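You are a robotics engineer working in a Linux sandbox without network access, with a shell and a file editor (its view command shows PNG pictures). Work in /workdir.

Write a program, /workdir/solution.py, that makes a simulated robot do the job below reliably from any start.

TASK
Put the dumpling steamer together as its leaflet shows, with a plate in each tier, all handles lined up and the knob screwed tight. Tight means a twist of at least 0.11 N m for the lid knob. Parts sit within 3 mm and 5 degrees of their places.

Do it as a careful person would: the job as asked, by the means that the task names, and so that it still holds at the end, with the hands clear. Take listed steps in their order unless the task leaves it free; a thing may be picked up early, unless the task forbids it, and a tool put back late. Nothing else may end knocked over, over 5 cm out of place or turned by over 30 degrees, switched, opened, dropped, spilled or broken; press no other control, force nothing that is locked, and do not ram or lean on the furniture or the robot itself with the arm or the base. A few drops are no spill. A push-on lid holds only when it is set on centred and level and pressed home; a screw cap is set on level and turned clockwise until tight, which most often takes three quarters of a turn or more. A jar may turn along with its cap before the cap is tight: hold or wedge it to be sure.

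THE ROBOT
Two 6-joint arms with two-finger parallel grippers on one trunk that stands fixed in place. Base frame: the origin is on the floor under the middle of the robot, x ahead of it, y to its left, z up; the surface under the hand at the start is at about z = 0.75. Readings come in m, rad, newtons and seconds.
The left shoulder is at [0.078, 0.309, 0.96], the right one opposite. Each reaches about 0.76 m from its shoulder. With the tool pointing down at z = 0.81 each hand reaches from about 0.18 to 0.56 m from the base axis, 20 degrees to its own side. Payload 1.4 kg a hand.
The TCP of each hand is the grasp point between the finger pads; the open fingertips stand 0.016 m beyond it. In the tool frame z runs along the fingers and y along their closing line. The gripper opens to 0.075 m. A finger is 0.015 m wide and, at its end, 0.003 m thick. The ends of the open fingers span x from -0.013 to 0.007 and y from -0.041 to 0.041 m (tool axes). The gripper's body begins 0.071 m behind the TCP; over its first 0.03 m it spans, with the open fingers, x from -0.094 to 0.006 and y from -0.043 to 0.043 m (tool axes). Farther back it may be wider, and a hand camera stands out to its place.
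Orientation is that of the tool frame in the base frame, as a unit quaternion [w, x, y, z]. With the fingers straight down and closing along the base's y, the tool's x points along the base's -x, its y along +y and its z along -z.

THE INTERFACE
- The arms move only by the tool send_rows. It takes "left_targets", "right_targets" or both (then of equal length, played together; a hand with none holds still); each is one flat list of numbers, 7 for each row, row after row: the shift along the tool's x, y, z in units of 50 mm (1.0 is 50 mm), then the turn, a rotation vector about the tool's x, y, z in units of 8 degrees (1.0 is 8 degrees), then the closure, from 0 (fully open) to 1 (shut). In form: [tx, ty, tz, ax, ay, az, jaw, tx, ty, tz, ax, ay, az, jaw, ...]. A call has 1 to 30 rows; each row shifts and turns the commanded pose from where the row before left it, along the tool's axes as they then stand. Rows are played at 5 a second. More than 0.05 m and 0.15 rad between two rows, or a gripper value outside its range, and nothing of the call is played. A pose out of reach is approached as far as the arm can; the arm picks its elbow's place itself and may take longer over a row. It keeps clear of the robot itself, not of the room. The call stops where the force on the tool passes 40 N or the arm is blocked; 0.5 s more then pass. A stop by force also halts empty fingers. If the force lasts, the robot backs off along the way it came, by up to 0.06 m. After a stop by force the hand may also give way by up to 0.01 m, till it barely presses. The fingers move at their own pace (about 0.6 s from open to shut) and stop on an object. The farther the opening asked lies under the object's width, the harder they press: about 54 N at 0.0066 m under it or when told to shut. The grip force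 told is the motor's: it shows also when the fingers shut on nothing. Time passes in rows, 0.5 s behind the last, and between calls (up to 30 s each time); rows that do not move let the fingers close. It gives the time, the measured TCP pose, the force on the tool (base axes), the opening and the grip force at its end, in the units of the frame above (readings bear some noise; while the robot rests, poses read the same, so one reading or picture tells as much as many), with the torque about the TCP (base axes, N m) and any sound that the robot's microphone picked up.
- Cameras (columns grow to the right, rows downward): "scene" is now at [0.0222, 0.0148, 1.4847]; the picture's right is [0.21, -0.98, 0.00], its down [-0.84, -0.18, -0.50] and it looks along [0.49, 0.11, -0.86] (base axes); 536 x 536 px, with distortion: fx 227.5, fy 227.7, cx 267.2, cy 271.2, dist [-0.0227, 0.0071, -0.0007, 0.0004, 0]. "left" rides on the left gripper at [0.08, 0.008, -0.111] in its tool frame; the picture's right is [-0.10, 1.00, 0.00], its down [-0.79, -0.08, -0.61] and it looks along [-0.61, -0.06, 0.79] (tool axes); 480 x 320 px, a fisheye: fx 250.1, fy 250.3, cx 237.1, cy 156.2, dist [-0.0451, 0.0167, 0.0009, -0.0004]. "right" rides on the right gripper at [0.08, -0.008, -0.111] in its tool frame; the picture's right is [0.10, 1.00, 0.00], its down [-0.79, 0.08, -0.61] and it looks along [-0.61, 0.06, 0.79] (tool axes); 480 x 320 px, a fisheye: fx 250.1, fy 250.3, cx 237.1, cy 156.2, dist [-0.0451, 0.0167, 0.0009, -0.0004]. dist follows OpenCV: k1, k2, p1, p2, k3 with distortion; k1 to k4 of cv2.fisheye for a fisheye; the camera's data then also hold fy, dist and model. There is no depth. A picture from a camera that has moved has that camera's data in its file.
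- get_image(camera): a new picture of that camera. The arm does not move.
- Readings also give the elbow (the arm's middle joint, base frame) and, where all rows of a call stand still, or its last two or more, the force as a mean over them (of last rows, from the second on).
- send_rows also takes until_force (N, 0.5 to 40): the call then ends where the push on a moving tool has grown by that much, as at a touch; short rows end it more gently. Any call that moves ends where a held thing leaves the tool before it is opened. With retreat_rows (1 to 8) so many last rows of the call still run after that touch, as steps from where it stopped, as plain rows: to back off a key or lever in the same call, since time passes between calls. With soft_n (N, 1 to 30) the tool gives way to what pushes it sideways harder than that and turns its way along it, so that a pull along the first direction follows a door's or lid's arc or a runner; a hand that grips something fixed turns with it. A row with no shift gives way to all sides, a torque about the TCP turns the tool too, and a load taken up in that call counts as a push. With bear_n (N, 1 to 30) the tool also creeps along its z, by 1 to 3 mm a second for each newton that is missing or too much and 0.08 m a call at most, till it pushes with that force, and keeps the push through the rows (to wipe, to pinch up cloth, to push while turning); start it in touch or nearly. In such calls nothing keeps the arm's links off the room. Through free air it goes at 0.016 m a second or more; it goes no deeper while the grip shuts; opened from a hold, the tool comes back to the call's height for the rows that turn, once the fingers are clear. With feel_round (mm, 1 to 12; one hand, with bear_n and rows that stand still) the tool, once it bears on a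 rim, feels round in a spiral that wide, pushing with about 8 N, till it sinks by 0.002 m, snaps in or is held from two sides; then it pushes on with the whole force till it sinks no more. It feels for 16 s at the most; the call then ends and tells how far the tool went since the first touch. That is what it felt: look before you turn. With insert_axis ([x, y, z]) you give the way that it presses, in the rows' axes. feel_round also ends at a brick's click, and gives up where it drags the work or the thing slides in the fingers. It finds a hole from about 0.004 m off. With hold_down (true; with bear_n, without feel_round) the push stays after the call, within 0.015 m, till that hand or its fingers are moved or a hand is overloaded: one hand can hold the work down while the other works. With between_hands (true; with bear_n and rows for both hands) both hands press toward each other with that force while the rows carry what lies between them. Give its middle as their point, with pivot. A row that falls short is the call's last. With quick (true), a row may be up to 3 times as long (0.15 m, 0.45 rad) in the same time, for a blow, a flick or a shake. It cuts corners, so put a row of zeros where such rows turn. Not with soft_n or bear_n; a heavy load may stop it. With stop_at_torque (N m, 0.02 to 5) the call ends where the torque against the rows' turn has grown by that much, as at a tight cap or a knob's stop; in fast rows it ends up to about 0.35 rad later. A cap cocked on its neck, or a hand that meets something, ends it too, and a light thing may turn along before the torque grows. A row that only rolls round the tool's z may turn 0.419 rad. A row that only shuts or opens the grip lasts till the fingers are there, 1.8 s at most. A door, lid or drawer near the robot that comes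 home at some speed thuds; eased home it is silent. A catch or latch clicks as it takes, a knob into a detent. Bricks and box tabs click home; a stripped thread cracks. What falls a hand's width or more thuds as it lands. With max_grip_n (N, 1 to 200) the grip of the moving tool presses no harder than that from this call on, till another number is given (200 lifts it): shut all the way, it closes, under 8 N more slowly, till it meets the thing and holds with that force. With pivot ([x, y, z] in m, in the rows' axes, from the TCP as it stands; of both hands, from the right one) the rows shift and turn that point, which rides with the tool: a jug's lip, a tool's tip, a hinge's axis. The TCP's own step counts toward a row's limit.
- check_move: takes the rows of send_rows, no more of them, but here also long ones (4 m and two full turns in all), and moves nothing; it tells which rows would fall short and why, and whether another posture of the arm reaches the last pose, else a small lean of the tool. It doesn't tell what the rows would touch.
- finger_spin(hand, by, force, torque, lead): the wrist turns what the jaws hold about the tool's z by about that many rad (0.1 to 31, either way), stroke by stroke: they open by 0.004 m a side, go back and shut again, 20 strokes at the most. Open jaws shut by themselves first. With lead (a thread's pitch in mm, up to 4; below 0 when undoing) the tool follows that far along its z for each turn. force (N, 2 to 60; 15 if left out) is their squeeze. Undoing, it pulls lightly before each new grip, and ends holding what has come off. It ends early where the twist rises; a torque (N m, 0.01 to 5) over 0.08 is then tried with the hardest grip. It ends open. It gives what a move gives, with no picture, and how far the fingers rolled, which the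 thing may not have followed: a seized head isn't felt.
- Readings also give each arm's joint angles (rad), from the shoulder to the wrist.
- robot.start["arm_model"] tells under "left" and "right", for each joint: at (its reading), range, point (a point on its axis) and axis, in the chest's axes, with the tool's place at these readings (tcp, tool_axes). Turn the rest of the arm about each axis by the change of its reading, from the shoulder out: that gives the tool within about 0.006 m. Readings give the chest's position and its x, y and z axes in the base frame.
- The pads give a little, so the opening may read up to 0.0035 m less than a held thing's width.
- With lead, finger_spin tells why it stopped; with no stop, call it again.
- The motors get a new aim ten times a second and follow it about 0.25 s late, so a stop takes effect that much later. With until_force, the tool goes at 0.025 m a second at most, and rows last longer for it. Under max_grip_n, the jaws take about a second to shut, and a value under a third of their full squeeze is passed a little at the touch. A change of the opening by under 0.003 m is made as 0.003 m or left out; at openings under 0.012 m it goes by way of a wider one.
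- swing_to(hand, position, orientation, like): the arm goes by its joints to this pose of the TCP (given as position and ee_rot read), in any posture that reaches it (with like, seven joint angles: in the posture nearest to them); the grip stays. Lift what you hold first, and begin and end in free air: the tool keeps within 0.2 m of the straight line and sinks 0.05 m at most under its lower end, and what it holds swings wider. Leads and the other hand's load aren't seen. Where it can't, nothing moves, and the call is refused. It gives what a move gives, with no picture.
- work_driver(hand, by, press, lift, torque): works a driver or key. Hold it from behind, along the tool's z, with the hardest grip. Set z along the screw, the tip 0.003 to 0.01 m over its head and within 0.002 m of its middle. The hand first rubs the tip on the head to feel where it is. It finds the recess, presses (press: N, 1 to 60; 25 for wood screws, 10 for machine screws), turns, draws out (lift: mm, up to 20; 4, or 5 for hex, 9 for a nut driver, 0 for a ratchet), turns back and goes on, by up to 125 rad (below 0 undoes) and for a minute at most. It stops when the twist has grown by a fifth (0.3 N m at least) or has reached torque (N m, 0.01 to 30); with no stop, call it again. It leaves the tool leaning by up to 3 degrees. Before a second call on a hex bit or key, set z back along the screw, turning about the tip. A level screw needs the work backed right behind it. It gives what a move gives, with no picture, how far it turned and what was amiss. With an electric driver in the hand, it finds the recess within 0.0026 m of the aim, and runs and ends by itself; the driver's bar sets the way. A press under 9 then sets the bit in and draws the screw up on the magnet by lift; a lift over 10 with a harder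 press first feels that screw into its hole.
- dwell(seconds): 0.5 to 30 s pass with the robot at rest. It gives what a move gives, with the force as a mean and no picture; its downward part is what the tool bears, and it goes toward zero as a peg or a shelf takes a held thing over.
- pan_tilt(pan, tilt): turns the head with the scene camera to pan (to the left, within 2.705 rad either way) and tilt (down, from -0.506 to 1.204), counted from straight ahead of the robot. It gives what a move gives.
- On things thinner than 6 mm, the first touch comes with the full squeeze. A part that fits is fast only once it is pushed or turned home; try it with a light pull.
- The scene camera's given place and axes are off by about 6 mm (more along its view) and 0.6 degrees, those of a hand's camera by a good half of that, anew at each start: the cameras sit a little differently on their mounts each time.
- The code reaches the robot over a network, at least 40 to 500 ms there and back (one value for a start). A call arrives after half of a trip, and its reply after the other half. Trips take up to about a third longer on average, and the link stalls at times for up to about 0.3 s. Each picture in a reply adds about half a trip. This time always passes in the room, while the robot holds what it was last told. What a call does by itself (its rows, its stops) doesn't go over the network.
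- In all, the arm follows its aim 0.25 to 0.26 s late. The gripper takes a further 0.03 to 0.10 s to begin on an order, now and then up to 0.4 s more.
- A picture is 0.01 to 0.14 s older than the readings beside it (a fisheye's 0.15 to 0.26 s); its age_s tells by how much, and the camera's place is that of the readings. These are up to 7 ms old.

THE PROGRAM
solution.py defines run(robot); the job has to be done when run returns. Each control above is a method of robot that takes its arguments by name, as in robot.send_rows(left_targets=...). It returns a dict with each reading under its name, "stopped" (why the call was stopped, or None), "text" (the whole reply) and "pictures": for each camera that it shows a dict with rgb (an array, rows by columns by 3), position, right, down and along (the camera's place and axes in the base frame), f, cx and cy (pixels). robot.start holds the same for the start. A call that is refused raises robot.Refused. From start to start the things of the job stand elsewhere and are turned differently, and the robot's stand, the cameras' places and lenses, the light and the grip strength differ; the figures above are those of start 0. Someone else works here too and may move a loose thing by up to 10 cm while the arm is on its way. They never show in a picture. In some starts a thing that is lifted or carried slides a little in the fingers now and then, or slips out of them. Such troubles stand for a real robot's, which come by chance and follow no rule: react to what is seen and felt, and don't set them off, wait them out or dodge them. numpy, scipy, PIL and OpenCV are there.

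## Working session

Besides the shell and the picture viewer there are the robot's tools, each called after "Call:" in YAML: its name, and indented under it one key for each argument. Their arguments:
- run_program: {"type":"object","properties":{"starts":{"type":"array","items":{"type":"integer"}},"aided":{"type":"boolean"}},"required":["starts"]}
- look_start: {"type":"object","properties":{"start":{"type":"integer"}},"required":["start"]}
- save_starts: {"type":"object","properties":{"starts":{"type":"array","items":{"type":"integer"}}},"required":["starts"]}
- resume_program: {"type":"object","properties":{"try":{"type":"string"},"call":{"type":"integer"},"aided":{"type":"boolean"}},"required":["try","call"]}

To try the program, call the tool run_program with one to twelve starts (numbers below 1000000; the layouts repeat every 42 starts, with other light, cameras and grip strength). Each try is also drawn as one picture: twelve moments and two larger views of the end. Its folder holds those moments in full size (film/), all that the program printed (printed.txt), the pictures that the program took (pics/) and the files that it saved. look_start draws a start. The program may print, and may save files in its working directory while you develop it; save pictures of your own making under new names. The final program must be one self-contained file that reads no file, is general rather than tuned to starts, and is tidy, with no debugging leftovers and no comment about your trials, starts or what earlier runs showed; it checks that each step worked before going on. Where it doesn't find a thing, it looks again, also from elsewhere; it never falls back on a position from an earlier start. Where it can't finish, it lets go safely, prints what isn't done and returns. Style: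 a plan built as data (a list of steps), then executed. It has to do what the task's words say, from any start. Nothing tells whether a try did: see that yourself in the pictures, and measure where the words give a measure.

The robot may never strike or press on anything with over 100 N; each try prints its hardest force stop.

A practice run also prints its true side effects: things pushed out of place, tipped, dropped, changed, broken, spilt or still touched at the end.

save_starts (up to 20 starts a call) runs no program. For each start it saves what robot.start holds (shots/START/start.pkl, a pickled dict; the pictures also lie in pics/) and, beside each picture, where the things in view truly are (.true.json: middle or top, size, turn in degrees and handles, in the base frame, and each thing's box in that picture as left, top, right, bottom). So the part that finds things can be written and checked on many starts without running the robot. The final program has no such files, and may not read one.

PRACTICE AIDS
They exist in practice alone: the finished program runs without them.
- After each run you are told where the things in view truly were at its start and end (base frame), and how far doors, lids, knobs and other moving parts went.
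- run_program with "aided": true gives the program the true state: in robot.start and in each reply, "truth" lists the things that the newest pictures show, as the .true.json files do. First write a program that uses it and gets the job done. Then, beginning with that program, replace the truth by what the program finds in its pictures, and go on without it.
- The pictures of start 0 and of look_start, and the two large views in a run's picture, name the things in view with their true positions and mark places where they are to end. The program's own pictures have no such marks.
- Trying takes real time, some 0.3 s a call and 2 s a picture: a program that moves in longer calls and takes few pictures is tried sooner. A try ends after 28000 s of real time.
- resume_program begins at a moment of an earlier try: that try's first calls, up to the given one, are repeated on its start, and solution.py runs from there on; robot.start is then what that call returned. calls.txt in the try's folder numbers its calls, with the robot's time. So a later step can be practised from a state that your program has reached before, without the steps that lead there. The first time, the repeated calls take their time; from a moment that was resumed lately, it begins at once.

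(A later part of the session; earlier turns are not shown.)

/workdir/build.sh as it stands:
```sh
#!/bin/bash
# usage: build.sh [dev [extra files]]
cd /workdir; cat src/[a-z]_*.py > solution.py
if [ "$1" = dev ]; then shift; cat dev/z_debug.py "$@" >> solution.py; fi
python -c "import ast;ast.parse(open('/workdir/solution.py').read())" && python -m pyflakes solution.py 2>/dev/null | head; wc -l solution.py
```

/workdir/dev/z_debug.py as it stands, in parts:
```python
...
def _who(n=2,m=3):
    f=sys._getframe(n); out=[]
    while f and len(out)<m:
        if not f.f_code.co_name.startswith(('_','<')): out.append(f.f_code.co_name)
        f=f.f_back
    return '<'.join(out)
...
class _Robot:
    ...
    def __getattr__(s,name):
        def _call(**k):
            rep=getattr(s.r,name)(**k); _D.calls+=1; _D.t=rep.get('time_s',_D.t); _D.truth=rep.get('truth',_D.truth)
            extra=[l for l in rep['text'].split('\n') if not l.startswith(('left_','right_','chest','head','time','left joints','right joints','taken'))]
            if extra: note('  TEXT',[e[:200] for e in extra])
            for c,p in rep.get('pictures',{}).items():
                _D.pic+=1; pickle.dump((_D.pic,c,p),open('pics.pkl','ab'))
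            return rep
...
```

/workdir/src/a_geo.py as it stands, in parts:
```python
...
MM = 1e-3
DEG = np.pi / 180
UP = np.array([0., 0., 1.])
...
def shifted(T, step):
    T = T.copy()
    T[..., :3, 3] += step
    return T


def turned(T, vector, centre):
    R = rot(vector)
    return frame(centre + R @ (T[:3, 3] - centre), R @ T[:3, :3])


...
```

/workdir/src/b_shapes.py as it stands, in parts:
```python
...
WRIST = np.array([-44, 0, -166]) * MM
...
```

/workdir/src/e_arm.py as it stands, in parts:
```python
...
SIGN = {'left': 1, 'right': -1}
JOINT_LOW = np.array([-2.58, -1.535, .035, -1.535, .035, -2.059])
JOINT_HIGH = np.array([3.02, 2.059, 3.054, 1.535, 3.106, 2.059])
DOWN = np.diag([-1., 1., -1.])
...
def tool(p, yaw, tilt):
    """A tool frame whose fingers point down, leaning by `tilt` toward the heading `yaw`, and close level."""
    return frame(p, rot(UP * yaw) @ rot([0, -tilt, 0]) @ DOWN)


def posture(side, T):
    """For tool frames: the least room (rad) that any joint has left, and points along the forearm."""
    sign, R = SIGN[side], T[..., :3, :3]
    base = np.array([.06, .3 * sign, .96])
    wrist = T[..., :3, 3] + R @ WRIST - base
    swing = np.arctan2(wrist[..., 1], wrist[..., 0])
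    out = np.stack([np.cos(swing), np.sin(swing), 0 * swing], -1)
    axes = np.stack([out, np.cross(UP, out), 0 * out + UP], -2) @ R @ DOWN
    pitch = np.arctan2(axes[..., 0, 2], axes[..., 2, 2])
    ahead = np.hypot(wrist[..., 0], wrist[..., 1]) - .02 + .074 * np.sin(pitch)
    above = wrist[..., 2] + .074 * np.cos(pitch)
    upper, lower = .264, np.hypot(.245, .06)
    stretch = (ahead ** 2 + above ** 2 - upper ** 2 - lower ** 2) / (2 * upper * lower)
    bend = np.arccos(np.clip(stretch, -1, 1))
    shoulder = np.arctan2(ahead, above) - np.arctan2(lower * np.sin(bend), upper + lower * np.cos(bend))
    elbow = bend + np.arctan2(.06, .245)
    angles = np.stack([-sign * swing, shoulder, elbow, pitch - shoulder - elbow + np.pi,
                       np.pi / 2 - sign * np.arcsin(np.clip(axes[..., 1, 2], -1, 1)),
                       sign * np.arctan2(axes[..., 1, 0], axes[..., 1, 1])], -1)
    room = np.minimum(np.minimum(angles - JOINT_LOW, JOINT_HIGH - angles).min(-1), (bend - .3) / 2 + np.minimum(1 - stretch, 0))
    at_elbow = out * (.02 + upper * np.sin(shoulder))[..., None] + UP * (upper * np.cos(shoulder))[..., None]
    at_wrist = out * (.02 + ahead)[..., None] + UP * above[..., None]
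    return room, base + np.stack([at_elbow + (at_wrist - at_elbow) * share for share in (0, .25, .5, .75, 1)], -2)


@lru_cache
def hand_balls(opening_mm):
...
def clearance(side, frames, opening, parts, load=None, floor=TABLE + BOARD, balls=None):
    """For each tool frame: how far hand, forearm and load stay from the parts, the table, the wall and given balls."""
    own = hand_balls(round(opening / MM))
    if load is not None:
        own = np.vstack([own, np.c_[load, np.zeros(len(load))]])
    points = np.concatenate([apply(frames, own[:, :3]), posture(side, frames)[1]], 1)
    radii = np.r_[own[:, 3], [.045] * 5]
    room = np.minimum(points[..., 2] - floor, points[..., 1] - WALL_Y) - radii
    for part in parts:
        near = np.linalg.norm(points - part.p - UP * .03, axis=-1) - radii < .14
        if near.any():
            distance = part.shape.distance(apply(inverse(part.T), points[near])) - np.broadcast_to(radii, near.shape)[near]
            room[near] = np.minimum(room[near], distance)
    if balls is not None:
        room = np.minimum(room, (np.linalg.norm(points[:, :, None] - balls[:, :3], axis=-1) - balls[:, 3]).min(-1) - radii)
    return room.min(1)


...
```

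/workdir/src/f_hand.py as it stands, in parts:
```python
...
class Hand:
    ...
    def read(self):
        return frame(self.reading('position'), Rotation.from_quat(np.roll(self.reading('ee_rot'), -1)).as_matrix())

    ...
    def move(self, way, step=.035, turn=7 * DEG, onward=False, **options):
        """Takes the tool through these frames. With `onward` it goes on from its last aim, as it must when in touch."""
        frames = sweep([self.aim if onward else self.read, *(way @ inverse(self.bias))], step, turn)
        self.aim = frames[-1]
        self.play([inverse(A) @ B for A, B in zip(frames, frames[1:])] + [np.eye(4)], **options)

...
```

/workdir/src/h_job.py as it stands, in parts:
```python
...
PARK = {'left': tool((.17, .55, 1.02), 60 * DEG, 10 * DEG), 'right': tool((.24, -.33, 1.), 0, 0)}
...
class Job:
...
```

```bash
cd /workdir; cut -c1-230 runs/013_start0/trace.txt | head -130
```

```text
   2.3 c2 left jaws 75 -> 74.9 0.0
   5.0 c3 left travel<park n1 to [ 168  548 1021] off [-1.7 -2.1  1.0] 0.5 F [-0.9 -1.3 -1.6] 
   5.0 c4 left mount True [-3.4  2.6 -2.5]
   6.2 c5 right jaws 75 -> 74.9 0.0
   8.1 c6 right travel<park n1 to [ 242 -330 1002] off [ 1.5 -0.3  1.8] 0.5 F [2.5 0.1 1.1] 
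   8.1 c7 right mount True [0.2 1.1 2.1]
   8.1 c8 SURVEY stack 0 
   8.1 c8     [503 594 754] lid err [-0.4  0.7 -4.1] yaw 1.5 tilt 0.3/0
   8.1 c8     [ 301 -248  754] plate err [ 5.0 -0.5 -3.6] yaw 0.0 tilt 0.1/0
   8.1 c8     [321 -78 754] plate err [ 4.6 -1.2 -3.2] yaw 0.0 tilt 0.8/0
   8.1 c8     [578 -91 754] plate err [ 3.3  1.8 -1.6] yaw 0.0 tilt 1.1/5
   8.1 c8     [404 152 753] pot err [-2.3 -1.9  2.7] yaw -0.2 tilt 0.9/0
   8.1 c8     [346 391 754] tier err [-0.2 -1.5 -4.4] yaw 0.8 tilt 0.1/0
   8.1 c8     [334 580 754] tier err [-0.5 -1.5 -4.0] yaw 1.4 tilt 0.1/0
   8.1 c8     [516 405 754] tier err [-0.1  1.7 -4.1] yaw 0.2 tilt 0.1/0
   8.1 c8     [ 493 -268  754] knob err [ 6.5 -1.5 -4.0] yaw 0.0 tilt 0.0/0
  14.5 c9 right travel<prepare n1 to [ 299 -246  848] off [-1.8  1.8 -0.6] 0.5 F [ 2.4 -0.5  0.7] 
  14.5 c10   pic4 prepare<run<run q 0.76 (90+26) moved 5.6 1.9 plate err [-0.4  0.4 -2.6] yaw 0.0 tilt 1.4/0 [0.3s]
  14.5 c10     bias [0.8 1.3 2.6] [-0.5  0.2  0.1]
  17.9 c11 left travel<prepare n1 to [503 600 869] off [-0.4  5.4  0.8] 0.5 F [-3.1 -1.6 -0.7] 
  17.9 c12   pic5 prepare<run<run q 0.70 (35+39) moved 9.5 2.7 lid err [ 5.5 -4.4 -4.5] yaw 0.4 tilt 1.6/0 [0.3s]
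  17.9 c12     bias [-3.5  1.2  0.0] [-0.3 -1.0 -0.1]
  21.8 c13 left travel<prepare n1 to [407 150 893] off [ 1.9 -3.0 -0.0] 0.5 F [ 4.2 -3.2  0.2] 
  21.8 c14   pic6 prepare<run<run q 0.68 (111+36) moved 11.0 2.2 pot err [11.7  3.2 -0.0] yaw -0.8 tilt 0.0/0 [0.2s]
  21.8 c14     bias [-11.2   1.3  -1.8] [-0.5 -3.2  0.1]
  26.1 c15 left travel<park n1 to [ 173  552 1019] off [ 2.5  1.6 -1.2] 0.6 F [ 0.3 -2.2 -2.3] 
  28.0 c16 right travel<park n1 to [ 239 -329  999] off [-0.6  0.7 -1.3] 0.3 F [-0.4  0.2 -1.6] 
  28.0 c17 SURVEY stack 1 pot err [ 6.1  0.0 -0.0] yaw -0.8 tilt 0.0/0
  28.0 c17     [511 591 757] lid err [ 7.4 -1.9 -1.5] yaw 0.1 tilt 1.2/0
  28.0 c17     [ 299 -248  756] plate err [ 2.8  0.2 -1.8] yaw 0.0 tilt 0.9/0
  28.0 c17     [322 -78 754] plate err [ 6.0 -0.6 -3.0] yaw 0.0 tilt 1.1/0
  28.0 c17     [581 -94 754] plate err [ 5.8 -1.0 -1.5] yaw 0.0 tilt 0.8/5
  28.0 c17     [354 394 754] tier err [ 7.6  0.5 -4.2] yaw 0.3 tilt 0.2/0
  28.0 c17     [344 584 754] tier err [ 9.9  2.0 -4.3] yaw 0.1 tilt 0.3/0
  28.0 c17     [525 405 754] tier err [ 8.7  1.7 -4.1] yaw 0.3 tilt 0.2/0
  28.0 c17     [ 493 -270  754] knob err [ 6.5 -4.0 -4.0] yaw 0.0 tilt 0.0/0
  28.0 c17 PLAN tier left final True cost 0.1 from [344.0 584.0 754.0] to [413.0 154.0 810.0] tilt 15 yaw -29 -> -62
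  30.1 c18 left jaws 22 -> 21.6 0.0
  33.6 c19 left travel<pick n1 to [297 528 856] off [-2.9  0.6 -1.8] 0.4 F [0.1 0.0 0.0] 
  33.6 c20   pic8 look<pick<fetch q 0.69 (207+34) moved 21.2 2.8 tier err [10.3  0.6 -2.4] yaw 0.9 tilt 0.4/0 [0.9s]
  33.6 c20     bias [-1.3 10.9  0.9] [-2.7 -0.8  0.0]
  33.6 c20 TROUBLE the tier does not lie as expected pick<fetch<add
  35.7 c21 left jaws 22 -> 21.6 0.0
  37.6 c22 left recover<run n1 to [290 541 889] off [ 0.7 -2.0 -1.3] 0.6 F [ 1.2 -1.2 -1.4] 
  41.1 c23 left travel<park n1 to [ 169  551 1019] off [-1.0  1.4 -0.7] 0.7 F [ 0.1 -0.2 -2.3] 
  41.1 c24 SURVEY stack 1 pot err [ 6.1  0.0 -0.0] yaw -0.8 tilt 0.0/0
  41.1 c24     [511 591 757] lid err [ 7.4 -1.9 -1.5] yaw 0.1 tilt 1.2/0
  41.1 c24     [ 299 -248  756] plate err [ 2.8  0.2 -1.8] yaw 0.0 tilt 0.9/0
  41.1 c24     [322 -78 754] plate err [ 6.0 -0.6 -3.0] yaw 0.0 tilt 1.1/0
  41.1 c24     [581 -94 754] plate err [ 5.8 -1.0 -1.5] yaw 0.0 tilt 0.8/5
  41.1 c24     [354 394 754] tier err [ 7.6  0.5 -4.2] yaw 0.3 tilt 0.2/0
  41.1 c24     [344 583 756] tier err [10.3  0.6 -2.4] yaw 0.9 tilt 0.4/0
  41.1 c24     [525 405 754] tier err [ 8.7  1.7 -4.1] yaw 0.3 tilt 0.2/0
  41.1 c24     [ 493 -270  754] knob err [ 6.5 -4.0 -4.0] yaw 0.0 tilt 0.0/0
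  41.1 c24 PLAN tier left final True cost 0.1 from [354.0 394.0 754.0] to [413.0 154.0 810.0] tilt 15 yaw -59 -> -92
  42.9 c25 left jaws 22 -> 21.6 0.0
  47.2 c26 left travel<pick n1 to [287 367 861] off [-0.9  0.9  3.4] 0.8 F [2.9 2.2 0.4] 
  47.2 c27   pic10 look<pick<fetch q 0.67 (220+19) moved 1.0 1.0 tier err [ 7.6  0.8 -4.1] yaw 0.7 tilt 0.4/0 [1.0s]
  47.2 c27     bias [-0.6 10.9  0.9] [-2.7 -0.6  0.1]
  49.9 c28 left reach<pick n1 to [291 362 828] off [ 0.6 -1.4  0.5] 0.3 F [-0.5  0.5  1.6] 
  49.9 c29   pic11 look<pick<fetch q 0.62 (214+14) moved 0.5 0.1 tier err [ 7.6  0.9 -4.2] yaw 0.7 tilt 0.5/0 [0.3s]
  49.9 c29     bias [-0.6 10.6  0.6] [-2.7 -0.5  0.1]
  53.0 c30 left pick<fetch n2 to [294 362 803] off [ 2.4  1.6 -0.1] 0.4 F [0.3 0.6 1.7] 
  53.0 c31   pic12 look<pick<fetch q 0.58 (201+12) moved 0.4 1.0 tier err [ 7.6  0.9 -4.3] yaw -0.1 tilt 0.4/0 [0.3s]
  53.0 c31     bias [-0.9 10.4  0.5] [-2.7 -0.6 -0.1]
  54.7 c32 left reach<pick n1 to [291 360 801] off [-0.2 -1.0 -1.3] 0.5 F [-0.5  0.4  0.0] 
  55.8 c33 left reach<pick n1 to [290 361 802] off [-1.3 -0.6 -0.7] 0.3 F [ 0.5  0.9 -0.6] 
  56.9 c34 left reach<pick n1 to [291 361 803] off [-0.4 -0.4  0.2] 0.2 F [-1.0 -2.0 -0.2] 
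  56.9 c35   pic13 look<pick<fetch q 0.56 (200+13) moved 0.5 0.2 tier err [ 7.6  1.0 -4.3] yaw -0.1 tilt 0.6/0 [0.3s]
  56.9 c35     bias [-1.2 10.4  0.5] [-2.7 -0.7  0.0]
  58.5 c36 left jaws 0 -> 3.4 54.1
  60.2 c37 left pick<fetch n1 to [285 359 833] off [-6.2 -1.7 -4.9] 1.3 F [ 2.7  1.1 -4.4] 
  60.2 c38   pic14 find_load<view<pick q 0.57 (189+25) moved 3.2 2.2 tier [0.1s]
  60.2 c38     in hand [ 7.7 70.4 46.4] z [-14.9  -1.0 -55.3] w 3.4
  64.1 c39 left travel<fit_in n3 to [342 163 905] off [-2.7  4.1  2.2] 0.6 F [-1.2  1.8 -1.3] TRUE tier-pot [ -5.0   0.0 118.0] yaw 0 tilt 6 EST [  0.2   4.2 113.9] yaw 0.2 tilt 5.8
  64.1 c40   pic15 find_load<view<look q 0.57 (188+24) moved 0.1 0.4 tier [0.1s]
  64.1 c40     in hand [ 7.6 70.5 46.4] z [-15.1  -1.3 -55.3] w 3.4
  64.1 c40   pic15 look<fit_in<add q 0.74 (97+17) moved 7.1 1.0 pot err [ 6.1  0.0 -0.0] yaw -0.8 tilt 0.0/0 [0.2s]
  64.1 c40     bias [-4.3  6.3 -2.9] [-2.6 -1.1  0.8] TRUE tier-pot [ -5.0   0.0 118.0] yaw 0 tilt 6 EST [ -4.2   0.8 118.1] yaw -0.6 tilt 6.3
  66.1 c41 left reach<fit_in n1 to [348 157 878] off [ 3.0 -2.4  2.5] 0.7 F [ 0.2 -0.2 -0.5] TRUE tier-pot [ 5.0 -5.0 88.0] yaw 0 tilt 6 EST [ 5.9 -2.9 88.1] yaw -0.3 tilt 6.5
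  67.2 c42 left reach<fit_in n1 to [344 161 873] off [-0.5  1.2 -2.9] 0.5 F [-3.6  1.4 -1.9] TRUE tier-pot [ 2.0 -1.0 82.0] yaw 1 tilt 5 EST [ 2.3  1.2 81.4] yaw 0.1 tilt 5.6
  68.3 c43 left reach<fit_in n1 to [344 160 874] off [-0.7  0.2 -2.0] 0.4 F [-1.1  0.3 -2.1] TRUE tier-pot [ 2.0 -1.0 83.0] yaw 1 tilt 6 EST [ 2.1 -0.0 82.4] yaw -0.0 tilt 5.7
  69.4 c44 left reach<fit_in n1 to [345 160 876] off [ 0.2  0.3 -0.3] 0.2 F [ 0.8 -0.4 -1.8] TRUE tier-pot [ 3.0 -1.0 85.0] yaw 1 tilt 6 EST [ 3.1  0.3 84.5] yaw 0.2 tilt 5.9
  69.4 c45   pic16 find_load<view<look q 0.62 (189+25) moved 0.7 0.9 tier [0.1s]
  69.4 c45     in hand [ 7.6 70.2 45.7] z [-15.7  -1.6 -55.1] w 3.4
  69.4 c45   pic16 look<fit_in<add q 0.68 (94+3) moved 0.8 0.6 pot err [ 6.1  0.0 -0.0] yaw -0.8 tilt 0.0/0 [0.2s]
  69.4 c45     bias [-4.3  6.6 -3.8] [-2.2 -1.2  1.2] TRUE tier-pot [ 3.0 -1.0 85.0] yaw 1 tilt 6 EST [ 2.8 -0.1 85.5] yaw 0.4 tilt 5.7
  74.5 c46 left fit_in<add n4 to [344 160 859] off [ 0.2 -0.4  5.0] 1.1 F [-4.0 -0.1  0.2] TRUE tier-pot [ 0.0 -2.0 61.0] yaw 0 tilt 1 EST [ 0.5 -0.4 62.4] yaw 0.0 tilt 1.0
  75.8 c47 left fit_in<add n1 to [345 162 860] off [0.7 0.8 2.3] 1.0 F [-2.7  1.4 -0.1] TRUE tier-pot [ 1.0  0.0 63.0] yaw 0 tilt 1 EST [ 1.0  1.0 63.7] yaw 0.2 tilt 1.0
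  75.8 c48   pic17 find_load<view<look q 0.73 (188+27) moved 0.5 0.9 tier [0.1s]
  75.8 c48     in hand [ 7.3 70.6 45.7] z [-15.7  -0.9 -55.1] w 3.4
  75.8 c48   pic17 look<add<run q 0.58 (33+0) moved 3.9 0.5 pot err [ 6.1  0.0 -0.0] yaw -0.8 tilt 0.0/0 [0.2s]
  75.8 c48     bias [-3.5  6.1 -6.8] [-2.7 -1.0  1.0] TRUE tier-pot [ 1.0  0.0 63.0] yaw 0 tilt 1 EST [ 1.5  2.6 67.0] yaw 1.0 tilt 0.8
  75.8 c48     misfit is_seated<add 3.2 7.0 0.8 1.0 TRUE tier-pot [ 1.0  0.0 63.0] yaw 0 tilt 1 EST [ 1.5  2.6 67.0] yaw 1.0 tilt 0.8
  78.1 c49 left add<run n1 to [346 163 889] off [ 1.5 -0.1 -4.3] 0.4 F [-0.8  0.1 -2.1] TRUE tier-pot [ 2.0  0.0 87.0] yaw 0 tilt 1 EST [ 2.9  2.4 92.2] yaw 0.9 tilt 0.5
  79.2 c50 left travel<fit_in n1 to [348 161 904] off [ 3.0 -0.5  2.5] 0.6 F [ 2.4  0.4 -1.7] TRUE tier-pot [  6.0  -2.0 110.0] yaw 0 tilt 6 EST [  5.9  -0.7 114.1] yaw 0.2 tilt 5.7
  79.2 c51   pic18 find_load<view<look q 0.65 (189+27) moved 0.1 0.0 tier [0.1s]
  79.2 c51     in hand [ 7.3 70.7 45.8] z [-15.7  -0.9 -55.1] w 3.4
  79.2 c51   pic18 look<fit_in<add q 0.69 (97+18) moved 3.0 0.5 pot err [ 6.1  0.0 -0.0] yaw -0.8 tilt 0.0/0 [0.2s]
  79.2 c51     bias [-4.3  6.4 -3.6] [-2.6 -0.6  0.8] TRUE tier-pot [  6.0  -2.0 110.0] yaw 0 tilt 6 EST [  6.3  -1.9 111.0] yaw 0.4 tilt 5.5
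  81.3 c52 left reach<fit_in n1 to [342 163 877] off [-2.6  1.6  2.7] 0.4 F [ 0.0 -0.8 -0.3] TRUE tier-pot [ 0.0  0.0 87.0] yaw -1 tilt 7 EST [ 0.3  1.2 88.0] yaw -0.0 tilt 6.3
  82.4 c53 left reach<fit_in n1 to [344 162 872] off [-0.6  0.0 -2.1] 0.6 F [-2.1  1.0 -1.5] TRUE tier-pot [ 2.0 -1.0 81.0] yaw -1 tilt 6 EST [ 2.1 -0.6 82.2] yaw -0.3 tilt 5.5
  83.4 c54 left reach<fit_in n1 to [345 161 874] off [ 0.4 -0.6 -0.4] 0.3 F [ 2.2  0.1 -0.7] TRUE tier-pot [ 3.0 -1.0 84.0] yaw 0 tilt 7 EST [ 3.3 -0.9 84.9] yaw 0.1 tilt 6.2
  83.4 c55   pic19 find_load<view<look q 0.70 (189+27) moved 0.1 0.0 tier [0.1s]
  83.4 c55     in hand [ 7.2 70.7 45.8] z [-15.7  -0.9 -55.1] w 3.4
  83.4 c55   pic19 look<fit_in<add q 0.71 (98+3) moved 0.9 0.5 pot err [ 6.1  0.0 -0.0] yaw -0.8 tilt 0.0/0 [0.2s]
  83.4 c55     bias [-3.4  7.0 -3.2] [-2.5 -1.0  1.0] TRUE tier-pot [ 3.0 -1.0 84.0] yaw 0 tilt 7 EST [ 3.9 -0.7 84.3] yaw -0.2 tilt 6.3
  88.2 c56 left fit_in<add n4 to [344 162 858] off [ 1.0 -0.1  5.2] 0.8 F [-3.4  0.7  1.3] TRUE tier-pot [ 1.0 -1.0 62.0] yaw 0 tilt 1 EST [ 1.3  0.1 62.2] yaw 0.2 tilt 0.8
  89.5 c57 left fit_in<add n1 to [344 161 860] off [ 0.8 -1.2  2.4] 0.6 F [-4.8  2.6 -1.3] TRUE tier-pot [ 1.0 -1.0 62.0] yaw 0 tilt 1 EST [ 0.9 -1.3 62.9] yaw -0.1 tilt 0.5
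  89.5 c58   pic20 find_load<view<look q 0.72 (188+27) moved 0.2 0.1 tier [0.1s]
  89.5 c58     in hand [ 7.3 70.5 45.7] z [-15.8  -0.9 -55.1] w 3.4
  89.5 c58   pic20 look<add<run q 0.60 (32+0) moved 2.9 0.7 pot err [ 7.1  1.0 -0.0] yaw -0.8 tilt 0.0/0 [0.2s]
  89.5 c58     bias [-2.9  6.9 -5.7] [-2.8 -1.3  0.5] TRUE tier-pot [ 1.0 -1.0 62.0] yaw 0 tilt 1 EST [ 0.9  0.6 65.6] yaw 0.5 tilt 0.6
  89.5 c58     misfit is_seated<add 1.3 5.6 0.6 0.5 TRUE tier-pot [ 1.0 -1.0 62.0] yaw 0 tilt 1 EST [ 0.9  0.6 65.6] yaw 0.5 tilt 0.6
  91.8 c59 left add<run n1 to [343 163 887] off [-1.6  0.7 -4.8] 0.4 F [ 1.3 -0.6 -2.4] TRUE tier-pot [-1.0  0.0 87.0] yaw 0 tilt 1 EST [-0.7  1.4 90.4] yaw 0.6 tilt 0.3
  92.9 c60 left travel<fit_in n1 to [347 160 905] off [ 2.0 -1.4  3.4] 0.4 F [ 1.0  0.0 -2.6] TRUE tier-pot [  5.0  -4.0 112.0] yaw -1 tilt 6 EST [  4.9  -1.7 115.6] yaw 0.1 tilt 6.1
  92.9 c61   pic21 find_load<view<look q 0.65 (188+27) moved 0.2 0.1 tier [0.1s]
  92.9 c61     in hand [ 7.3 70.7 45.8] z [-15.7  -0.9 -55.1] w 3.4
  92.9 c61   pic21 look<fit_in<add q 0.72 (93+18) moved 2.6 0.6 pot err [ 7.1  1.0 -0.0] yaw -0.8 tilt 0.0/0 [0.2s]
  92.9 c61     bias [-4.0  6.7 -3.0] [-2.7 -0.9  1.0] TRUE tier-pot [  5.0  -4.0 112.0] yaw -1 tilt 6 EST [  4.8  -3.9 113.0] yaw -0.4 tilt 6.0
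  95.0 c62 left reach<fit_in n1 to [343 161 875] off [-1.9 -0.8  0.7] 0.2 F [-0.1  1.2 -1.2] TRUE tier-pot [ 1.0 -2.0 85.0] yaw -1 tilt 6 EST [ 1.0 -1.4 85.7] yaw -0.2 tilt 6.0
  96.1 c63 left reach<fit_in n1 to [344 162 873] off [-0.2  0.3 -1.2] 0.3 F [ 5.4 -4.1 -0.8] TRUE tier-pot [ 2.0 -1.0 83.0] yaw -1 tilt 6 EST [ 2.6 -0.3 83.5] yaw -0.3 tilt 5.8
  97.1 c64 left reach<fit_in n1 to [345 162 873] off [ 0.3  0.1 -1.6] 0.3 F [ 1.5 -0.5 -0.7] TRUE tier-pot [ 3.0 -1.0 83.0] yaw 0 tilt 6 EST [ 3.2  0.2 83.2] yaw 0.2 tilt 5.9
  98.2 c65 left reach<fit_in n1 to [345 162 874] off [ 0.2  0.0 -0.8] 0.1 F [ 1.7 -1.3 -0.9] TRUE tier-pot [ 3.0 -1.0 84.0] yaw 0 tilt 6 EST [ 3.1 -0.1 84.1] yaw 0.1 tilt 6.0
  98.2 c66   pic22 find_load<view<look q 0.71 (189+27) moved 0.0 0.0 tier [0.1s]
  98.2 c66     in hand [ 7.2 70.7 45.8] z [-15.7  -0.9 -55.1] w 3.4
  98.2 c66   pic22 look<fit_in<add q 0.70 (96+3) moved 1.4 0.5 pot err [ 7.1  1.0 -0.0] yaw -0.8 tilt 0.0/0 [0.2s]
  98.2 c66     bias [-4.3  6.6 -3.3] [-2.4 -1.1  1.2] TRUE tier-pot [ 3.0 -1.0 84.0] yaw 0 tilt 6 EST [ 2.8 -0.9 84.3] yaw -0.2 tilt 5.8
 103.3 c67 left fit_in<add n4 to [344 162 859] off [0.7 0.6 5.7] 1.0 F [-2.7  0.1  0.0] TRUE tier-pot [ 1.0  1.0 62.0] yaw 0 tilt 2 EST [ 1.0  0.9 62.9] yaw 0.2 tilt 1.0
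 104.6 c68 left fit_in<add n1 to [344 163 861] off [0.9 0.8 3.5] 0.8 F [-1.3  0.1 -1.4] TRUE tier-pot [ 1.0  1.0 63.0] yaw 0 tilt 2 EST [ 1.1  1.0 64.4] yaw 0.1 tilt 0.8
```

```bash
cd /workdir; grep -E "PLAN|TROUBLE|misfit|TEXT" runs/013_start1/trace.txt | cut -c1-200; echo; sed -n '/PLAN plate/,$p' runs/013_start6/trace.txt | cut -c1-220 | head -90
```

```text
  31.5 c17 PLAN tier left final True cost 0.0 from [364.0 481.0 755.0] to [471.0  65.0 810.0] tilt 15 yaw 77 -> 49
  76.0 c44     misfit is_seated<add 1.7 3.5 0.8 -0.1 TRUE tier-pot [ 2.0  1.0 63.0] yaw 0 tilt 1 EST [ 1.4  0.1 63.5] yaw -0.1 tilt 0.8
  76.0 c44     misfit add<run 1.7 3.5 0.8 -0.1 TRUE tier-pot [ 2.0  1.0 63.0] yaw 0 tilt 1 EST [ 1.4  0.1 63.5] yaw -0.1 tilt 0.8
  80.6 c47     misfit is_seated<add 1.4 1.4 0.4 -0.8 TRUE tier-pot [ 1.0  0.0 60.0] yaw 0 tilt 0 EST [ 1.2  0.1 61.4] yaw -0.8 tilt 0.4
  85.7 c49 PLAN plate right final True cost 0.5 from [ 372.0 -368.0  755.0] to [472.0  66.0 823.0] tilt 31 yaw 10 -> 39
 132.4 c76     misfit is_seated<add 0.4 3.8 0.9 0.0 TRUE plate-pot [ 3.0  1.0 77.5] yaw 71 tilt 0 EST [ 1.7 -0.3 76.8] yaw -59.7 tilt 0.9
 153.2 c86     misfit is_seated<add 0.4 -0.1 0.8 0.0 TRUE plate-pot [ 2.0  3.0 73.5] yaw 71 tilt 0 EST [ 1.0  0.1 72.9] yaw -59.4 tilt 0.8
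 153.2 c86     misfit add<run 0.4 -0.1 0.8 0.0 TRUE plate-pot [ 2.0  3.0 73.5] yaw 71 tilt 0 EST [ 1.0  0.1 72.9] yaw -59.4 tilt 0.8
 158.6 c89     misfit is_seated<add 0.9 0.2 0.4 0.0 TRUE plate-pot [ 2.0  3.0 73.5] yaw 71 tilt 0 EST [ 0.5 -0.3 73.2] yaw -59.4 tilt 0.4
 163.9 c91 PLAN tier left final True cost 0.0 from [363.0 290.0 754.0] to [472.0  66.0 852.0] tilt 15 yaw -42 -> -71
 200.6 c111     misfit is_seated<add 3.8 3.2 1.1 -0.9 TRUE tier-pot [  1.0  -1.0 105.0] yaw 1 tilt 1 EST [  0.7  -4.1 105.2] yaw -0.9 tilt 1.1
 200.6 c111     misfit add<run 3.8 3.2 1.1 -0.9 TRUE tier-pot [  1.0  -1.0 105.0] yaw 1 tilt 1 EST [  0.7  -4.1 105.2] yaw -0.9 tilt 1.1
 205.4 c114     misfit is_seated<add 3.4 1.2 0.3 -0.3 TRUE tier-pot [  1.0  -1.0 102.0] yaw 1 tilt 0 EST [  0.9  -3.4 103.2] yaw -0.3 tilt 0.3
 212.3 c116 TROUBLE no plate is found within reach plan_transfer<fetch<add
 212.3 c117 TROUBLE no plate is found within reach plan_transfer<fetch<add
 212.3 c118 TROUBLE no plate is found within reach plan_transfer<fetch<add
 212.3 c119 TROUBLE no plate is found within reach plan_transfer<fetch<add

  76.2 c48 PLAN plate right final True cost 1.2 from [ 436.0 -311.0  757.0] to [524.0  96.0 823.0] tilt 41 yaw 40 -> 41
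  78.3 c49 right jaws 40 -> 40.0 0.1
  81.1 c50 right travel<pick n1 to [ 416 -326  840] off [ 0.7 -0.3  3.3] 0.6 F [-0.5  0.6  1.0] 
  81.1 c51   pic19 look<pick<fetch q 0.71 (93+32) moved 3.8 1.2 plate err [ 2.9 -1.8 -0.8] yaw 0.0 tilt 0.9/0 [0.3s]
  81.1 c51     bias [1.2 1.1 3.0] [-0.2 -0.0 -0.2]
  83.4 c52 right reach<pick n1 to [ 423 -320  806] off [-1.1  0.7 -0.1] 0.5 F [ 0.7 -0.8  0.6] 
  83.4 c53   pic20 look<pick<fetch q 0.68 (101+38) moved 2.1 0.3 plate err [ 2.9 -1.4 -0.9] yaw 0.0 tilt 1.1/0 [0.1s]
  83.4 c53     bias [ 1.5 -0.4  2.4] [ 0.1  0.0 -0.2]
  86.5 c54 right pick<fetch n2 to [ 428 -315  779] off [-2.0 -0.2 -1.7] 0.4 F [-1.1 -0.3  0.6] 
  86.5 c55   pic21 look<pick<fetch q 0.65 (90+42) moved 0.8 0.4 plate err [ 2.7 -1.4 -0.9] yaw 0.0 tilt 1.3/0 [0.1s]
  86.5 c55     bias [ 1.4 -1.0  2.5] [ 0.2  0.0 -0.3]
  88.2 c56 right reach<pick n1 to [ 430 -314  779] off [-0.5  0.2 -1.7] 0.6 F [ 1.5 -0.5 -0.7] 
  89.4 c57 right reach<pick n1 to [ 431 -315  780] off [ 0.4  0.1 -0.8] 0.3 F [ 2.0 -0.8 -1.7] 
  89.4 c58   pic22 look<pick<fetch q 0.62 (90+42) moved 0.2 0.5 plate err [ 2.7 -1.4 -0.9] yaw 0.0 tilt 1.3/0 [0.1s]
  89.4 c58     bias [ 1.4 -0.9  2.7] [ 0.1  0.0 -0.4]
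  91.7 c59 right jaws 0 -> 15.7 33.3
  93.5 c60 right pick<fetch n1 to [ 426 -314  812] off [-4.2  1.0 -3.9] 0.5 F [ 0.5  0.3 -1.4] 
  93.5 c61   pic23 find_load<view<pick q 0.57 (94+20) moved 0.4 0.1 plate [0.0s]
  93.5 c61     in hand [10.1  0.1 22.6] z [-36.6  -0.1 -44.1] w 15.7
  98.9 c62 right travel<fit_in n3 to [520  91 931] off [-0.5 -2.1  1.2] 1.1 F [-3.7 -3.6 -1.0] TRUE plate-pot [  8.0  -9.0 152.5] yaw -72 tilt 7 EST [  3.3  -0.6 158.7] yaw -89.4 tilt 8.9
  98.9 c63   pic24 find_load<view<look q 0.54 (94+20) moved 0.7 0.8 plate [0.0s]
  98.9 c63     in hand [10.9 -0.0 22.5] z [-36.1  -0.3 -44.5] w 15.7
  98.9 c63   pic24 look<fit_in<add q 0.53 (123+9) moved 14.2 2.2 tier err [ 3.9 -1.5 -0.0] yaw 1.1 tilt 0.0/0 [0.4s]
  98.9 c63     bias [ 6.7 -9.7  2.7] [ 1.1  1.9 -1.1] TRUE plate-pot [  8.0  -9.0 152.5] yaw -72 tilt 7 EST [  6.0 -10.5 154.1] yaw -89.5 tilt 7.9
 101.3 c64 right reach<fit_in n1 to [523  93 907] off [ 2.4 -0.7  3.4] 0.5 F [7.2 6.5 1.9] TRUE plate-pot [  8.0   2.0 132.5] yaw -73 tilt 8 EST [  6.1   0.8 133.9] yaw 89.5 tilt 9.1
 102.6 c65 right reach<fit_in n1 to [521  94 903] off [ 0.4  0.4 -0.9] 0.3 F [ 0.6 -0.3 -0.4] TRUE plate-pot [  7.0   2.0 128.5] yaw -73 tilt 8 EST [  4.0   2.0 129.5] yaw 89.7 tilt 8.9
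 102.6 c66   pic25 find_load<view<look q 0.55 (94+20) moved 0.1 0.1 plate [0.0s]
 102.6 c66     in hand [10.9  0.0 22.4] z [-36.1  -0.2 -44.5] w 15.7
 102.6 c66   pic25 look<fit_in<add q 0.69 (112+24) moved 1.6 1.9 tier err [ 3.9 -1.5  0.0] yaw 1.1 tilt 0.0/0 [0.4s]
 102.6 c66     bias [  7.4 -11.3   4.0] [-0.7  2.3 -1.9] TRUE plate-pot [  7.0   2.0 128.5] yaw -73 tilt 8 EST [  5.1   1.4 128.1] yaw -88.4 tilt 8.6
 104.6 c67 right reach<fit_in n1 to [519  94 895] off [-1.6 -0.2 -8.4] 0.9 F [ 4.3  3.3 -0.4] TRUE plate-pot [  4.0   3.0 121.5] yaw -74 tilt 8 EST [  1.9   1.4 122.0] yaw -89.6 tilt 8.3
 105.7 c68 right reach<fit_in n1 to [520  93 901] off [-0.3 -0.8 -3.2] 0.4 F [ 8.6  7.5 -1.3] TRUE plate-pot [  4.0   3.0 126.5] yaw -74 tilt 8 EST [  3.3   0.7 127.3] yaw 90.0 tilt 8.6
 106.9 c69 right reach<fit_in n1 to [520  94 904] off [-0.3  0.2  0.2] 0.1 F [ 2.9  1.9 -1.5] TRUE plate-pot [  5.0   4.0 130.5] yaw -74 tilt 8 EST [  3.4   1.8 130.7] yaw -89.9 tilt 8.9
 106.9 c70   pic26 find_load<view<look q 0.54 (94+20) moved 0.1 0.0 plate [0.0s]
 106.9 c70     in hand [10.9  0.1 22.5] z [-36.1  -0.2 -44.5] w 15.7
 106.9 c70   pic26 look<fit_in<add q 0.71 (112+22) moved 1.3 0.2 tier err [ 3.9 -1.5  0.0] yaw 1.1 tilt 0.0/0 [0.4s]
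 106.9 c70     bias [  7.8 -10.6   4.8] [-0.8  2.2 -1.9] TRUE plate-pot [  5.0   4.0 130.5] yaw -74 tilt 8 EST [  3.2   2.7 129.9] yaw -89.8 tilt 9.0
 116.0 c72 right fit_in<add n4 to [525 100 873] off [ 5.2  6.5 29.6] 2.9 F [-1.8 -1.8  2.9] TRUE plate-pot [  5.0   4.0 102.5] yaw -76 tilt 24 EST [ 7.3  6.8 98.7] yaw 90.0 tilt 2.9
 117.4 c73 right fit_in<add n1 to [525  99 872] off [ 4.9  5.9 24.9] 2.8 F [-3.1 -3.0  1.3] TRUE plate-pot [  4.0   4.0 101.5] yaw -76 tilt 24 EST [ 6.9  6.2 98.0] yaw 89.9 tilt 2.8
 117.4 c74   pic27 find_load<view<look q 0.24 (93+18) moved 1.7 1.4 plate [0.0s]
 117.4 c74   pic27 find_load<view<look q 0.27 (88+23) moved 11.8 5.4 plate [0.2s]
 117.4 c74     in hand [ 3.2 -2.2 13.8] z [-31.8   0.1 -47.7] w 15.7
 117.4 c74   pic27 look<add<run q 0.61 (97+51) moved 8.4 1.4 tier err [-2.1 -8.5 -0.0] yaw 1.1 tilt 0.0/0 [0.4s]
 117.4 c74     bias [ 11.4 -12.7  -1.2] [-1.4  3.5 -1.8] TRUE plate-pot [  4.0   4.0 101.5] yaw -76 tilt 24 EST [  3.5  -2.1 111.2] yaw 89.6 tilt 6.9
 117.4 c74     misfit is_seated<add 3.4 38.3 6.9 0.0 TRUE plate-pot [  4.0   4.0 101.5] yaw -76 tilt 24 EST [  3.5  -2.1 111.2] yaw 89.6 tilt 6.9
 121.0 c75 right add<run n1 to [519  91 918] off [ -1.8  -1.8 -14.9] 1.4 F [-1.1 -1.4 -1.7] TRUE plate-pot [  3.0   2.0 144.5] yaw -76 tilt 23 EST [  1.6  -4.0 155.4] yaw 89.7 tilt 5.5
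 122.2 c76 right travel<fit_in n1 to [520  95 909] off [ -0.6  -1.8 -10.7] 1.6 F [ 4.2  2.9 -1.0] TRUE plate-pot [  4.0   5.0 135.5] yaw -76 tilt 25 EST [  2.8  -0.3 146.9] yaw 89.8 tilt 7.4
 122.2 c77   pic28 find_load<view<look q 0.21 (88+14) moved 1.2 0.6 plate [0.0s]
 122.2 c77   pic28 find_load<view<look q 0.26 (94+19) moved 9.2 5.1 plate [0.2s]
 122.2 c77     in hand [ 8.7 -1.6 21.1] z [-28.0   2.7 -49.9] w 15.7
 122.2 c77   pic28 look<fit_in<add q 0.75 (114+18) moved 2.0 1.4 tier err [-2.1 -8.5  0.0] yaw 1.1 tilt 0.0/0 [0.4s]
 122.2 c77     bias [ 13.3 -12.6  -0.9] [-0.9  2.3 -2.2] TRUE plate-pot [  4.0   5.0 135.5] yaw -76 tilt 25 EST [  1.0  -0.2 136.1] yaw 89.9 tilt 13.3
 124.6 c78 right reach<fit_in n1 to [523  99 914] off [-0.4  2.6 11.7] 1.5 F [-11.0  -9.2  -4.3] TRUE plate-pot [  6.0  12.0 142.5] yaw -76 tilt 22 EST [  3.7   4.4 142.1] yaw -89.8 tilt 10.4
 125.8 c79 right reach<fit_in n1 to [523  96 901] off [ 0.3  0.2 -1.2] 0.1 F [-4.8 -3.3 -1.6] TRUE plate-pot [  6.0   9.0 128.5] yaw -76 tilt 21 EST [  4.0   1.9 129.2] yaw -89.9 tilt 9.0
 126.9 c80 right reach<fit_in n1 to [524  97 902] off [ 0.9  0.8 -0.3] 0.3 F [-13.7 -11.2  -3.8] TRUE plate-pot [  7.0   9.0 130.5] yaw -76 tilt 21 EST [  4.4   2.5 130.1] yaw 89.8 tilt 8.9
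 126.9 c81   pic29 find_load<view<look q 0.40 (93+19) moved 4.3 1.9 plate [0.0s]
 126.9 c81   pic29 find_load<view<look q 0.55 (92+19) moved 6.8 9.3 plate [0.3s]
 126.9 c81     in hand [ 4.6 -0.4 26.4] z [-19.6   1.7 -53.8] w 15.7
 126.9 c81   pic29 look<fit_in<add q 0.75 (109+20) moved 2.5 0.2 tier err [-2.1 -8.5 -0.0] yaw 1.1 tilt 0.0/0 [0.4s]
 126.9 c81     bias [ 12.0 -10.8  -1.9] [-0.9  2.2 -2.4] TRUE plate-pot [  7.0   9.0 130.5] yaw -76 tilt 21 EST [  6.4   7.9 129.7] yaw -89.8 tilt 18.3
 129.3 c82   TEXT ['right hand out of reach, approached as far as the arm can: row 2 (row 2: the arm is stretched; short by 0.001 m and 0.052 rad)']
 129.3 c82 right reach<fit_in n1 to [522  96 905] off [-0.4  1.5 -0.0] 6.4 F [-5.6 -4.8 -1.7] TRUE plate-pot [  2.0   5.0 128.5] yaw -76 tilt 18 EST [  4.7   4.7 129.9] yaw -89.7 tilt 15.4
 130.2 c83   TEXT ['right hand out of reach, approached as far as the arm can: row 1 (row 1: the arm is stretched; short by 0.001 m and 0.052 rad)']
 130.2 c83 right reach<fit_in n1 to [522  96 905] off [-0.3  1.5  0.1] 6.5 F [-5.2 -5.7 -1.4] TRUE plate-pot [  2.0   5.0 128.5] yaw -76 tilt 18 EST [  4.8   4.7 130.0] yaw -89.7 tilt 15.5
 131.1 c84   TEXT ['right hand out of reach, approached as far as the arm can: row 1 (row 1: the arm is stretched; short by 0.001 m and 0.052 rad)']
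 131.1 c84 right reach<fit_in n1 to [522  96 905] off [-0.3  1.6  0.2] 6.5 F [-5.6 -5.1 -1.6] TRUE plate-pot [  3.0   5.0 128.5] yaw -76 tilt 18 EST [  4.8   4.8 130.1] yaw -89.7 tilt 15.5
 132.1 c85   TEXT ['right hand out of reach, approached as far as the arm can: row 1 (row 1: the arm is stretched; short by 0.001 m and 0.052 rad)']
 132.1 c85 right reach<fit_in n1 to [522  96 905] off [-0.2  1.6  0.3] 6.5 F [-5.2 -4.7 -3.0] TRUE plate-pot [  3.0   5.0 128.5] yaw -76 tilt 18 EST [  4.9   4.8 130.2] yaw -89.7 tilt 15.5
 132.1 c86   pic30 find_load<view<look q 0.59 (90+18) moved 0.6 1.0 plate [0.0s]
 132.1 c86     in hand [ 4.2 -0.3 26.8] z [-19.0   1.0 -54.1] w 15.7
 132.1 c86   pic30 look<fit_in<add q 0.72 (113+27) moved 4.3 0.3 tier err [-2.1 -8.5  0.0] yaw 1.1 tilt 0.0/0 [0.4s]
 132.1 c86     bias [ 15.7 -10.1  -1.1] [-1.0  2.6 -2.2] TRUE plate-pot [  3.0   5.0 128.5] yaw -76 tilt 18 EST [  2.8   4.1 127.2] yaw -89.7 tilt 16.0
 133.8 c87   TEXT ['right hand out of reach, approached as far as the arm can: row 1 (row 1: the arm is stretched; short by 0.002 m and 0.052 rad)']
 133.8 c87 right reach<fit_in n1 to [518  94 900] off [-3.8 -0.4 -4.2] 6.7 F [-7.7 -7.6 -1.4] TRUE plate-pot [  2.0   4.0 126.5] yaw -76 tilt 18 EST [  1.4   3.3 125.3] yaw -89.7 tilt 15.5
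 134.7 c88   TEXT ['right hand out of reach, approached as far as the arm can: row 1 (row 1: the arm is stretched; short by 0.003 m and 0.052 rad)']
 134.7 c88 right reach<fit_in n1 to [518  94 901] off [-3.6 -0.5 -3.4] 6.7 F [-1.0 -1.4 -0.4] TRUE plate-pot [  2.0   4.0 126.5] yaw -76 tilt 18 EST [  1.5   3.2 126.1] yaw -89.8 tilt 15.6
 135.7 c89   TEXT ['right hand out of reach, approached as far as the arm can: row 1 (row 1: the arm is stretched; short by 0.003 m and 0.052 rad)']
 135.7 c89 right reach<fit_in n1 to [518  94 901] off [-3.6 -0.5 -3.4] 6.7 F [-0.3  0.0 -1.5] TRUE plate-pot [  2.0   4.0 126.5] yaw -76 tilt 18 EST [  1.5   3.2 126.1] yaw -89.8 tilt 15.6
 136.6 c90   TEXT ['right hand out of reach, approached as far as the arm can: row 1 (row 1: the arm is stretched; short by 0.002 m and 0.052 rad)']
 136.6 c90 right reach<fit_in n1 to [518  94 901] off [-3.6 -0.5 -3.4] 6.7 F [-0.4 -1.1 -1.2] TRUE plate-pot [  2.0   4.0 126.5] yaw -76 tilt 18 EST [  1.5   3.2 126.1] yaw -89.8 tilt 15.6
 136.6 c91   pic31 find_load<view<look q 0.60 (90+18) moved 0.0 0.3 plate [0.0s]
 136.6 c91     in hand [ 4.2 -0.3 26.8] z [-18.9   0.7 -54.1] w 15.7
 136.6 c91   pic31 look<fit_in<add q 0.75 (114+32) moved 0.9 0.1 tier err [-2.1 -8.5  0.0] yaw 1.1 tilt 0.0/0 [0.4s]
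 136.6 c91     bias [ 15.8 -10.9  -0.9] [-1.0  2.6 -2.3] TRUE plate-pot [  2.0   4.0 126.5] yaw -76 tilt 18 EST [  2.1   2.7 125.9] yaw -89.7 tilt 15.7
 138.4 c92   TEXT ['right hand out of reach, approached as far as the arm can: row 1 (row 1: the arm is stretched; short by 0.002 m and 0.052 rad)']
 138.4 c92 right reach<fit_in n1 to [519  94 901] off [-3.0 -1.1 -3.4] 6.8 F [-1.6 -0.3 -1.7] TRUE plate-pot [  2.0   4.0 126.5] yaw -76 tilt 18 EST [  2.2   2.7 126.0] yaw -89.7 tilt 15.7
 139.3 c93   TEXT ['right hand out of reach, approached as far as the arm can: row 1 (row 1: the arm is stretched; short by 0.002 m and 0.052 rad)']
 139.3 c93 right reach<fit_in n1 to [519  94 901] off [-3.0 -1.1 -3.4] 6.8 F [-0.4 -0.9 -1.0] TRUE plate-pot [  2.0   4.0 126.5] yaw -76 tilt 18 EST [  2.2   2.7 126.0] yaw -89.7 tilt 15.7
 140.3 c94   TEXT ['right hand out of reach, approached as far as the arm can: row 1 (row 1: the arm is stretched; short by 0.002 m and 0.052 rad)']
 140.3 c94 right reach<fit_in n1 to [519  94 901] off [-3.0 -1.1 -3.4] 6.8 F [-0.8 -0.8 -1.0] TRUE plate-pot [  2.0   4.0 127.5] yaw -76 tilt 18 EST [  2.2   2.7 126.0] yaw -89.7 tilt 15.7
```

```bash
cd /workdir; python - <<'E'
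s=open('src/e_arm.py').read()
old=s[s.index('def posture('):s.index('@lru_cache')]
new='''def joints(side, T):
    """The six joint angles for tool frames; out of reach, the elbow's angle falls below its range."""
    sign, R = SIGN[side], T[..., :3, :3]
    wrist = T[..., :3, 3] + R @ WRIST - SHOULDER * [1, sign, 1]
    swing = np.arctan2(wrist[..., 1], wrist[..., 0])
    out = np.stack([np.cos(swing), np.sin(swing), 0 * swing], -1)
    axes = np.stack([out, np.cross(UP, out), 0 * out + UP], -2) @ R @ DOWN
    pitch = np.arctan2(axes[..., 0, 2], axes[..., 2, 2])
    ahead = np.hypot(wrist[..., 0], wrist[..., 1]) - .02 + .074 * np.sin(pitch)
    above = wrist[..., 2] + .074 * np.cos(pitch)
    stretch = (ahead ** 2 + above ** 2 - UPPER_ARM ** 2 - FOREARM ** 2) / (2 * UPPER_ARM * FOREARM)
    bend = np.arccos(np.clip(stretch, -1, 1))
    shoulder = np.arctan2(ahead, above) - np.arctan2(FOREARM * np.sin(bend), UPPER_ARM + FOREARM * np.cos(bend))
    elbow = bend + CRANK + 2 * np.minimum(1 - stretch, 0)
    return np.stack([-sign * swing, shoulder, elbow, pitch - shoulder - elbow + np.pi,
                     np.pi / 2 - sign * np.arcsin(np.clip(axes[..., 1, 2], -1, 1)),
                     sign * np.arctan2(axes[..., 1, 0], axes[..., 1, 1])], -1)


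def joint_room(side, T):
    """For tool frames: the least room (rad) that any joint has left; a nearly straight elbow counts double."""
    q = joints(side, T)
    return np.minimum(np.minimum(q - JOINT_LOW, JOINT_HIGH - q).min(-1), (q[..., 2] - CRANK - .3) / 2)


def forearm(side, T):
    """For tool frames: points along the forearm."""
    swing, shoulder, elbow = np.moveaxis(joints(side, T)[..., None, :3], -1, 0)
    along = np.linspace(0, FOREARM, 5)
    ahead = .02 + UPPER_ARM * np.sin(shoulder) + along * np.sin(shoulder + elbow - CRANK)
    above = UPPER_ARM * np.cos(shoulder) + along * np.cos(shoulder + elbow - CRANK)
    return (np.stack([ahead * np.cos(swing), -ahead * np.sin(swing), above], -1) + SHOULDER) * [1, SIGN[side], 1]


'''
s=s.replace(old,new)
s=s.replace("DOWN = ","SHOULDER = np.array([.06, .3, .96])\nUPPER_ARM, FOREARM, CRANK = .264, np.hypot(.245, .06), np.arctan2(.06, .245)\nDOWN = ")
s=s.replace("posture(side, frames)[1]","forearm(side, frames)")
import re
s=re.sub(r"posture\(side, (\w+)\)\[0\]",r"joint_room(side, \1)",s)
open('src/e_arm.py','w').write(s)
for f in ('g_plan','h_job'):
    s=open(f'src/{f}.py').read(); s=re.sub(r"posture\(side, (\w+)\)\[0\]",r"joint_room(side, \1)",s); open(f'src/{f}.py','w').write(s)
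s=open('dev/z_debug.py').read()
s=s.replace("            for c,p in rep.get('pictures'","            pickle.dump((name,k,{a:b for a,b in rep.items() if a not in('pictures','text')},_who(2,4)),open('calls.pkl','ab'))\n            for c,p in rep.get('pictures'")
open('dev/z_debug.py','w').write(s)
E
cat > dev/x1.py <<'E'
def _run(robot):
    job=Job(robot); rnd=np.random.default_rng(1)
    for side,T in (('right',tool((.52,.094,.92),41*DEG,41*DEG)),('left',tool((.41,.15,.99),-20*DEG,15*DEG)),('right',tool((.4,-.2,.85),0,20*DEG))):
        h=job.hands[side]; h.move([T]); cur=T
        for k in range(50):
            s=[1,2,4][k%3]
            nxt=shifted(turned(T,rnd.normal(0,.3*s*DEG,3),T[:3,3]),rnd.normal(0,s*MM,3))
            h.move([nxt],onward=True,step=.012 if k<25 else .0025)
        h.move([PARK[side]])
E
./build.sh dev dev/x1.py; python - <<'E'
exec(open('/workdir/dev/vt.py').read())
T=tool((.52,.094,.92),41*DEG,41*DEG); print(joints('right',T),joint_room('right',T),forearm('right',T)); T=tool((.2835,.4308,1.0134),0,0); print(joints('left',T),forearm('left',T))
E
```

```text
1446 solution.py
[ 0.71  0.92  0.86  0.65  1.57 -0.01] 0.15936720039625715 [[ 0.23 -0.15  1.12]
 [ 0.28 -0.11  1.12]
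 [ 0.33 -0.07  1.13]
 [ 0.38 -0.03  1.13]
 [ 0.43  0.01  1.13]]
[-0.45  0.1   1.58  1.45  1.57 -0.45] [[0.1  0.32 1.22]
 [0.16 0.35 1.23]
 [0.22 0.38 1.24]
 [0.27 0.4  1.25]
 [0.33 0.43 1.25]]
```

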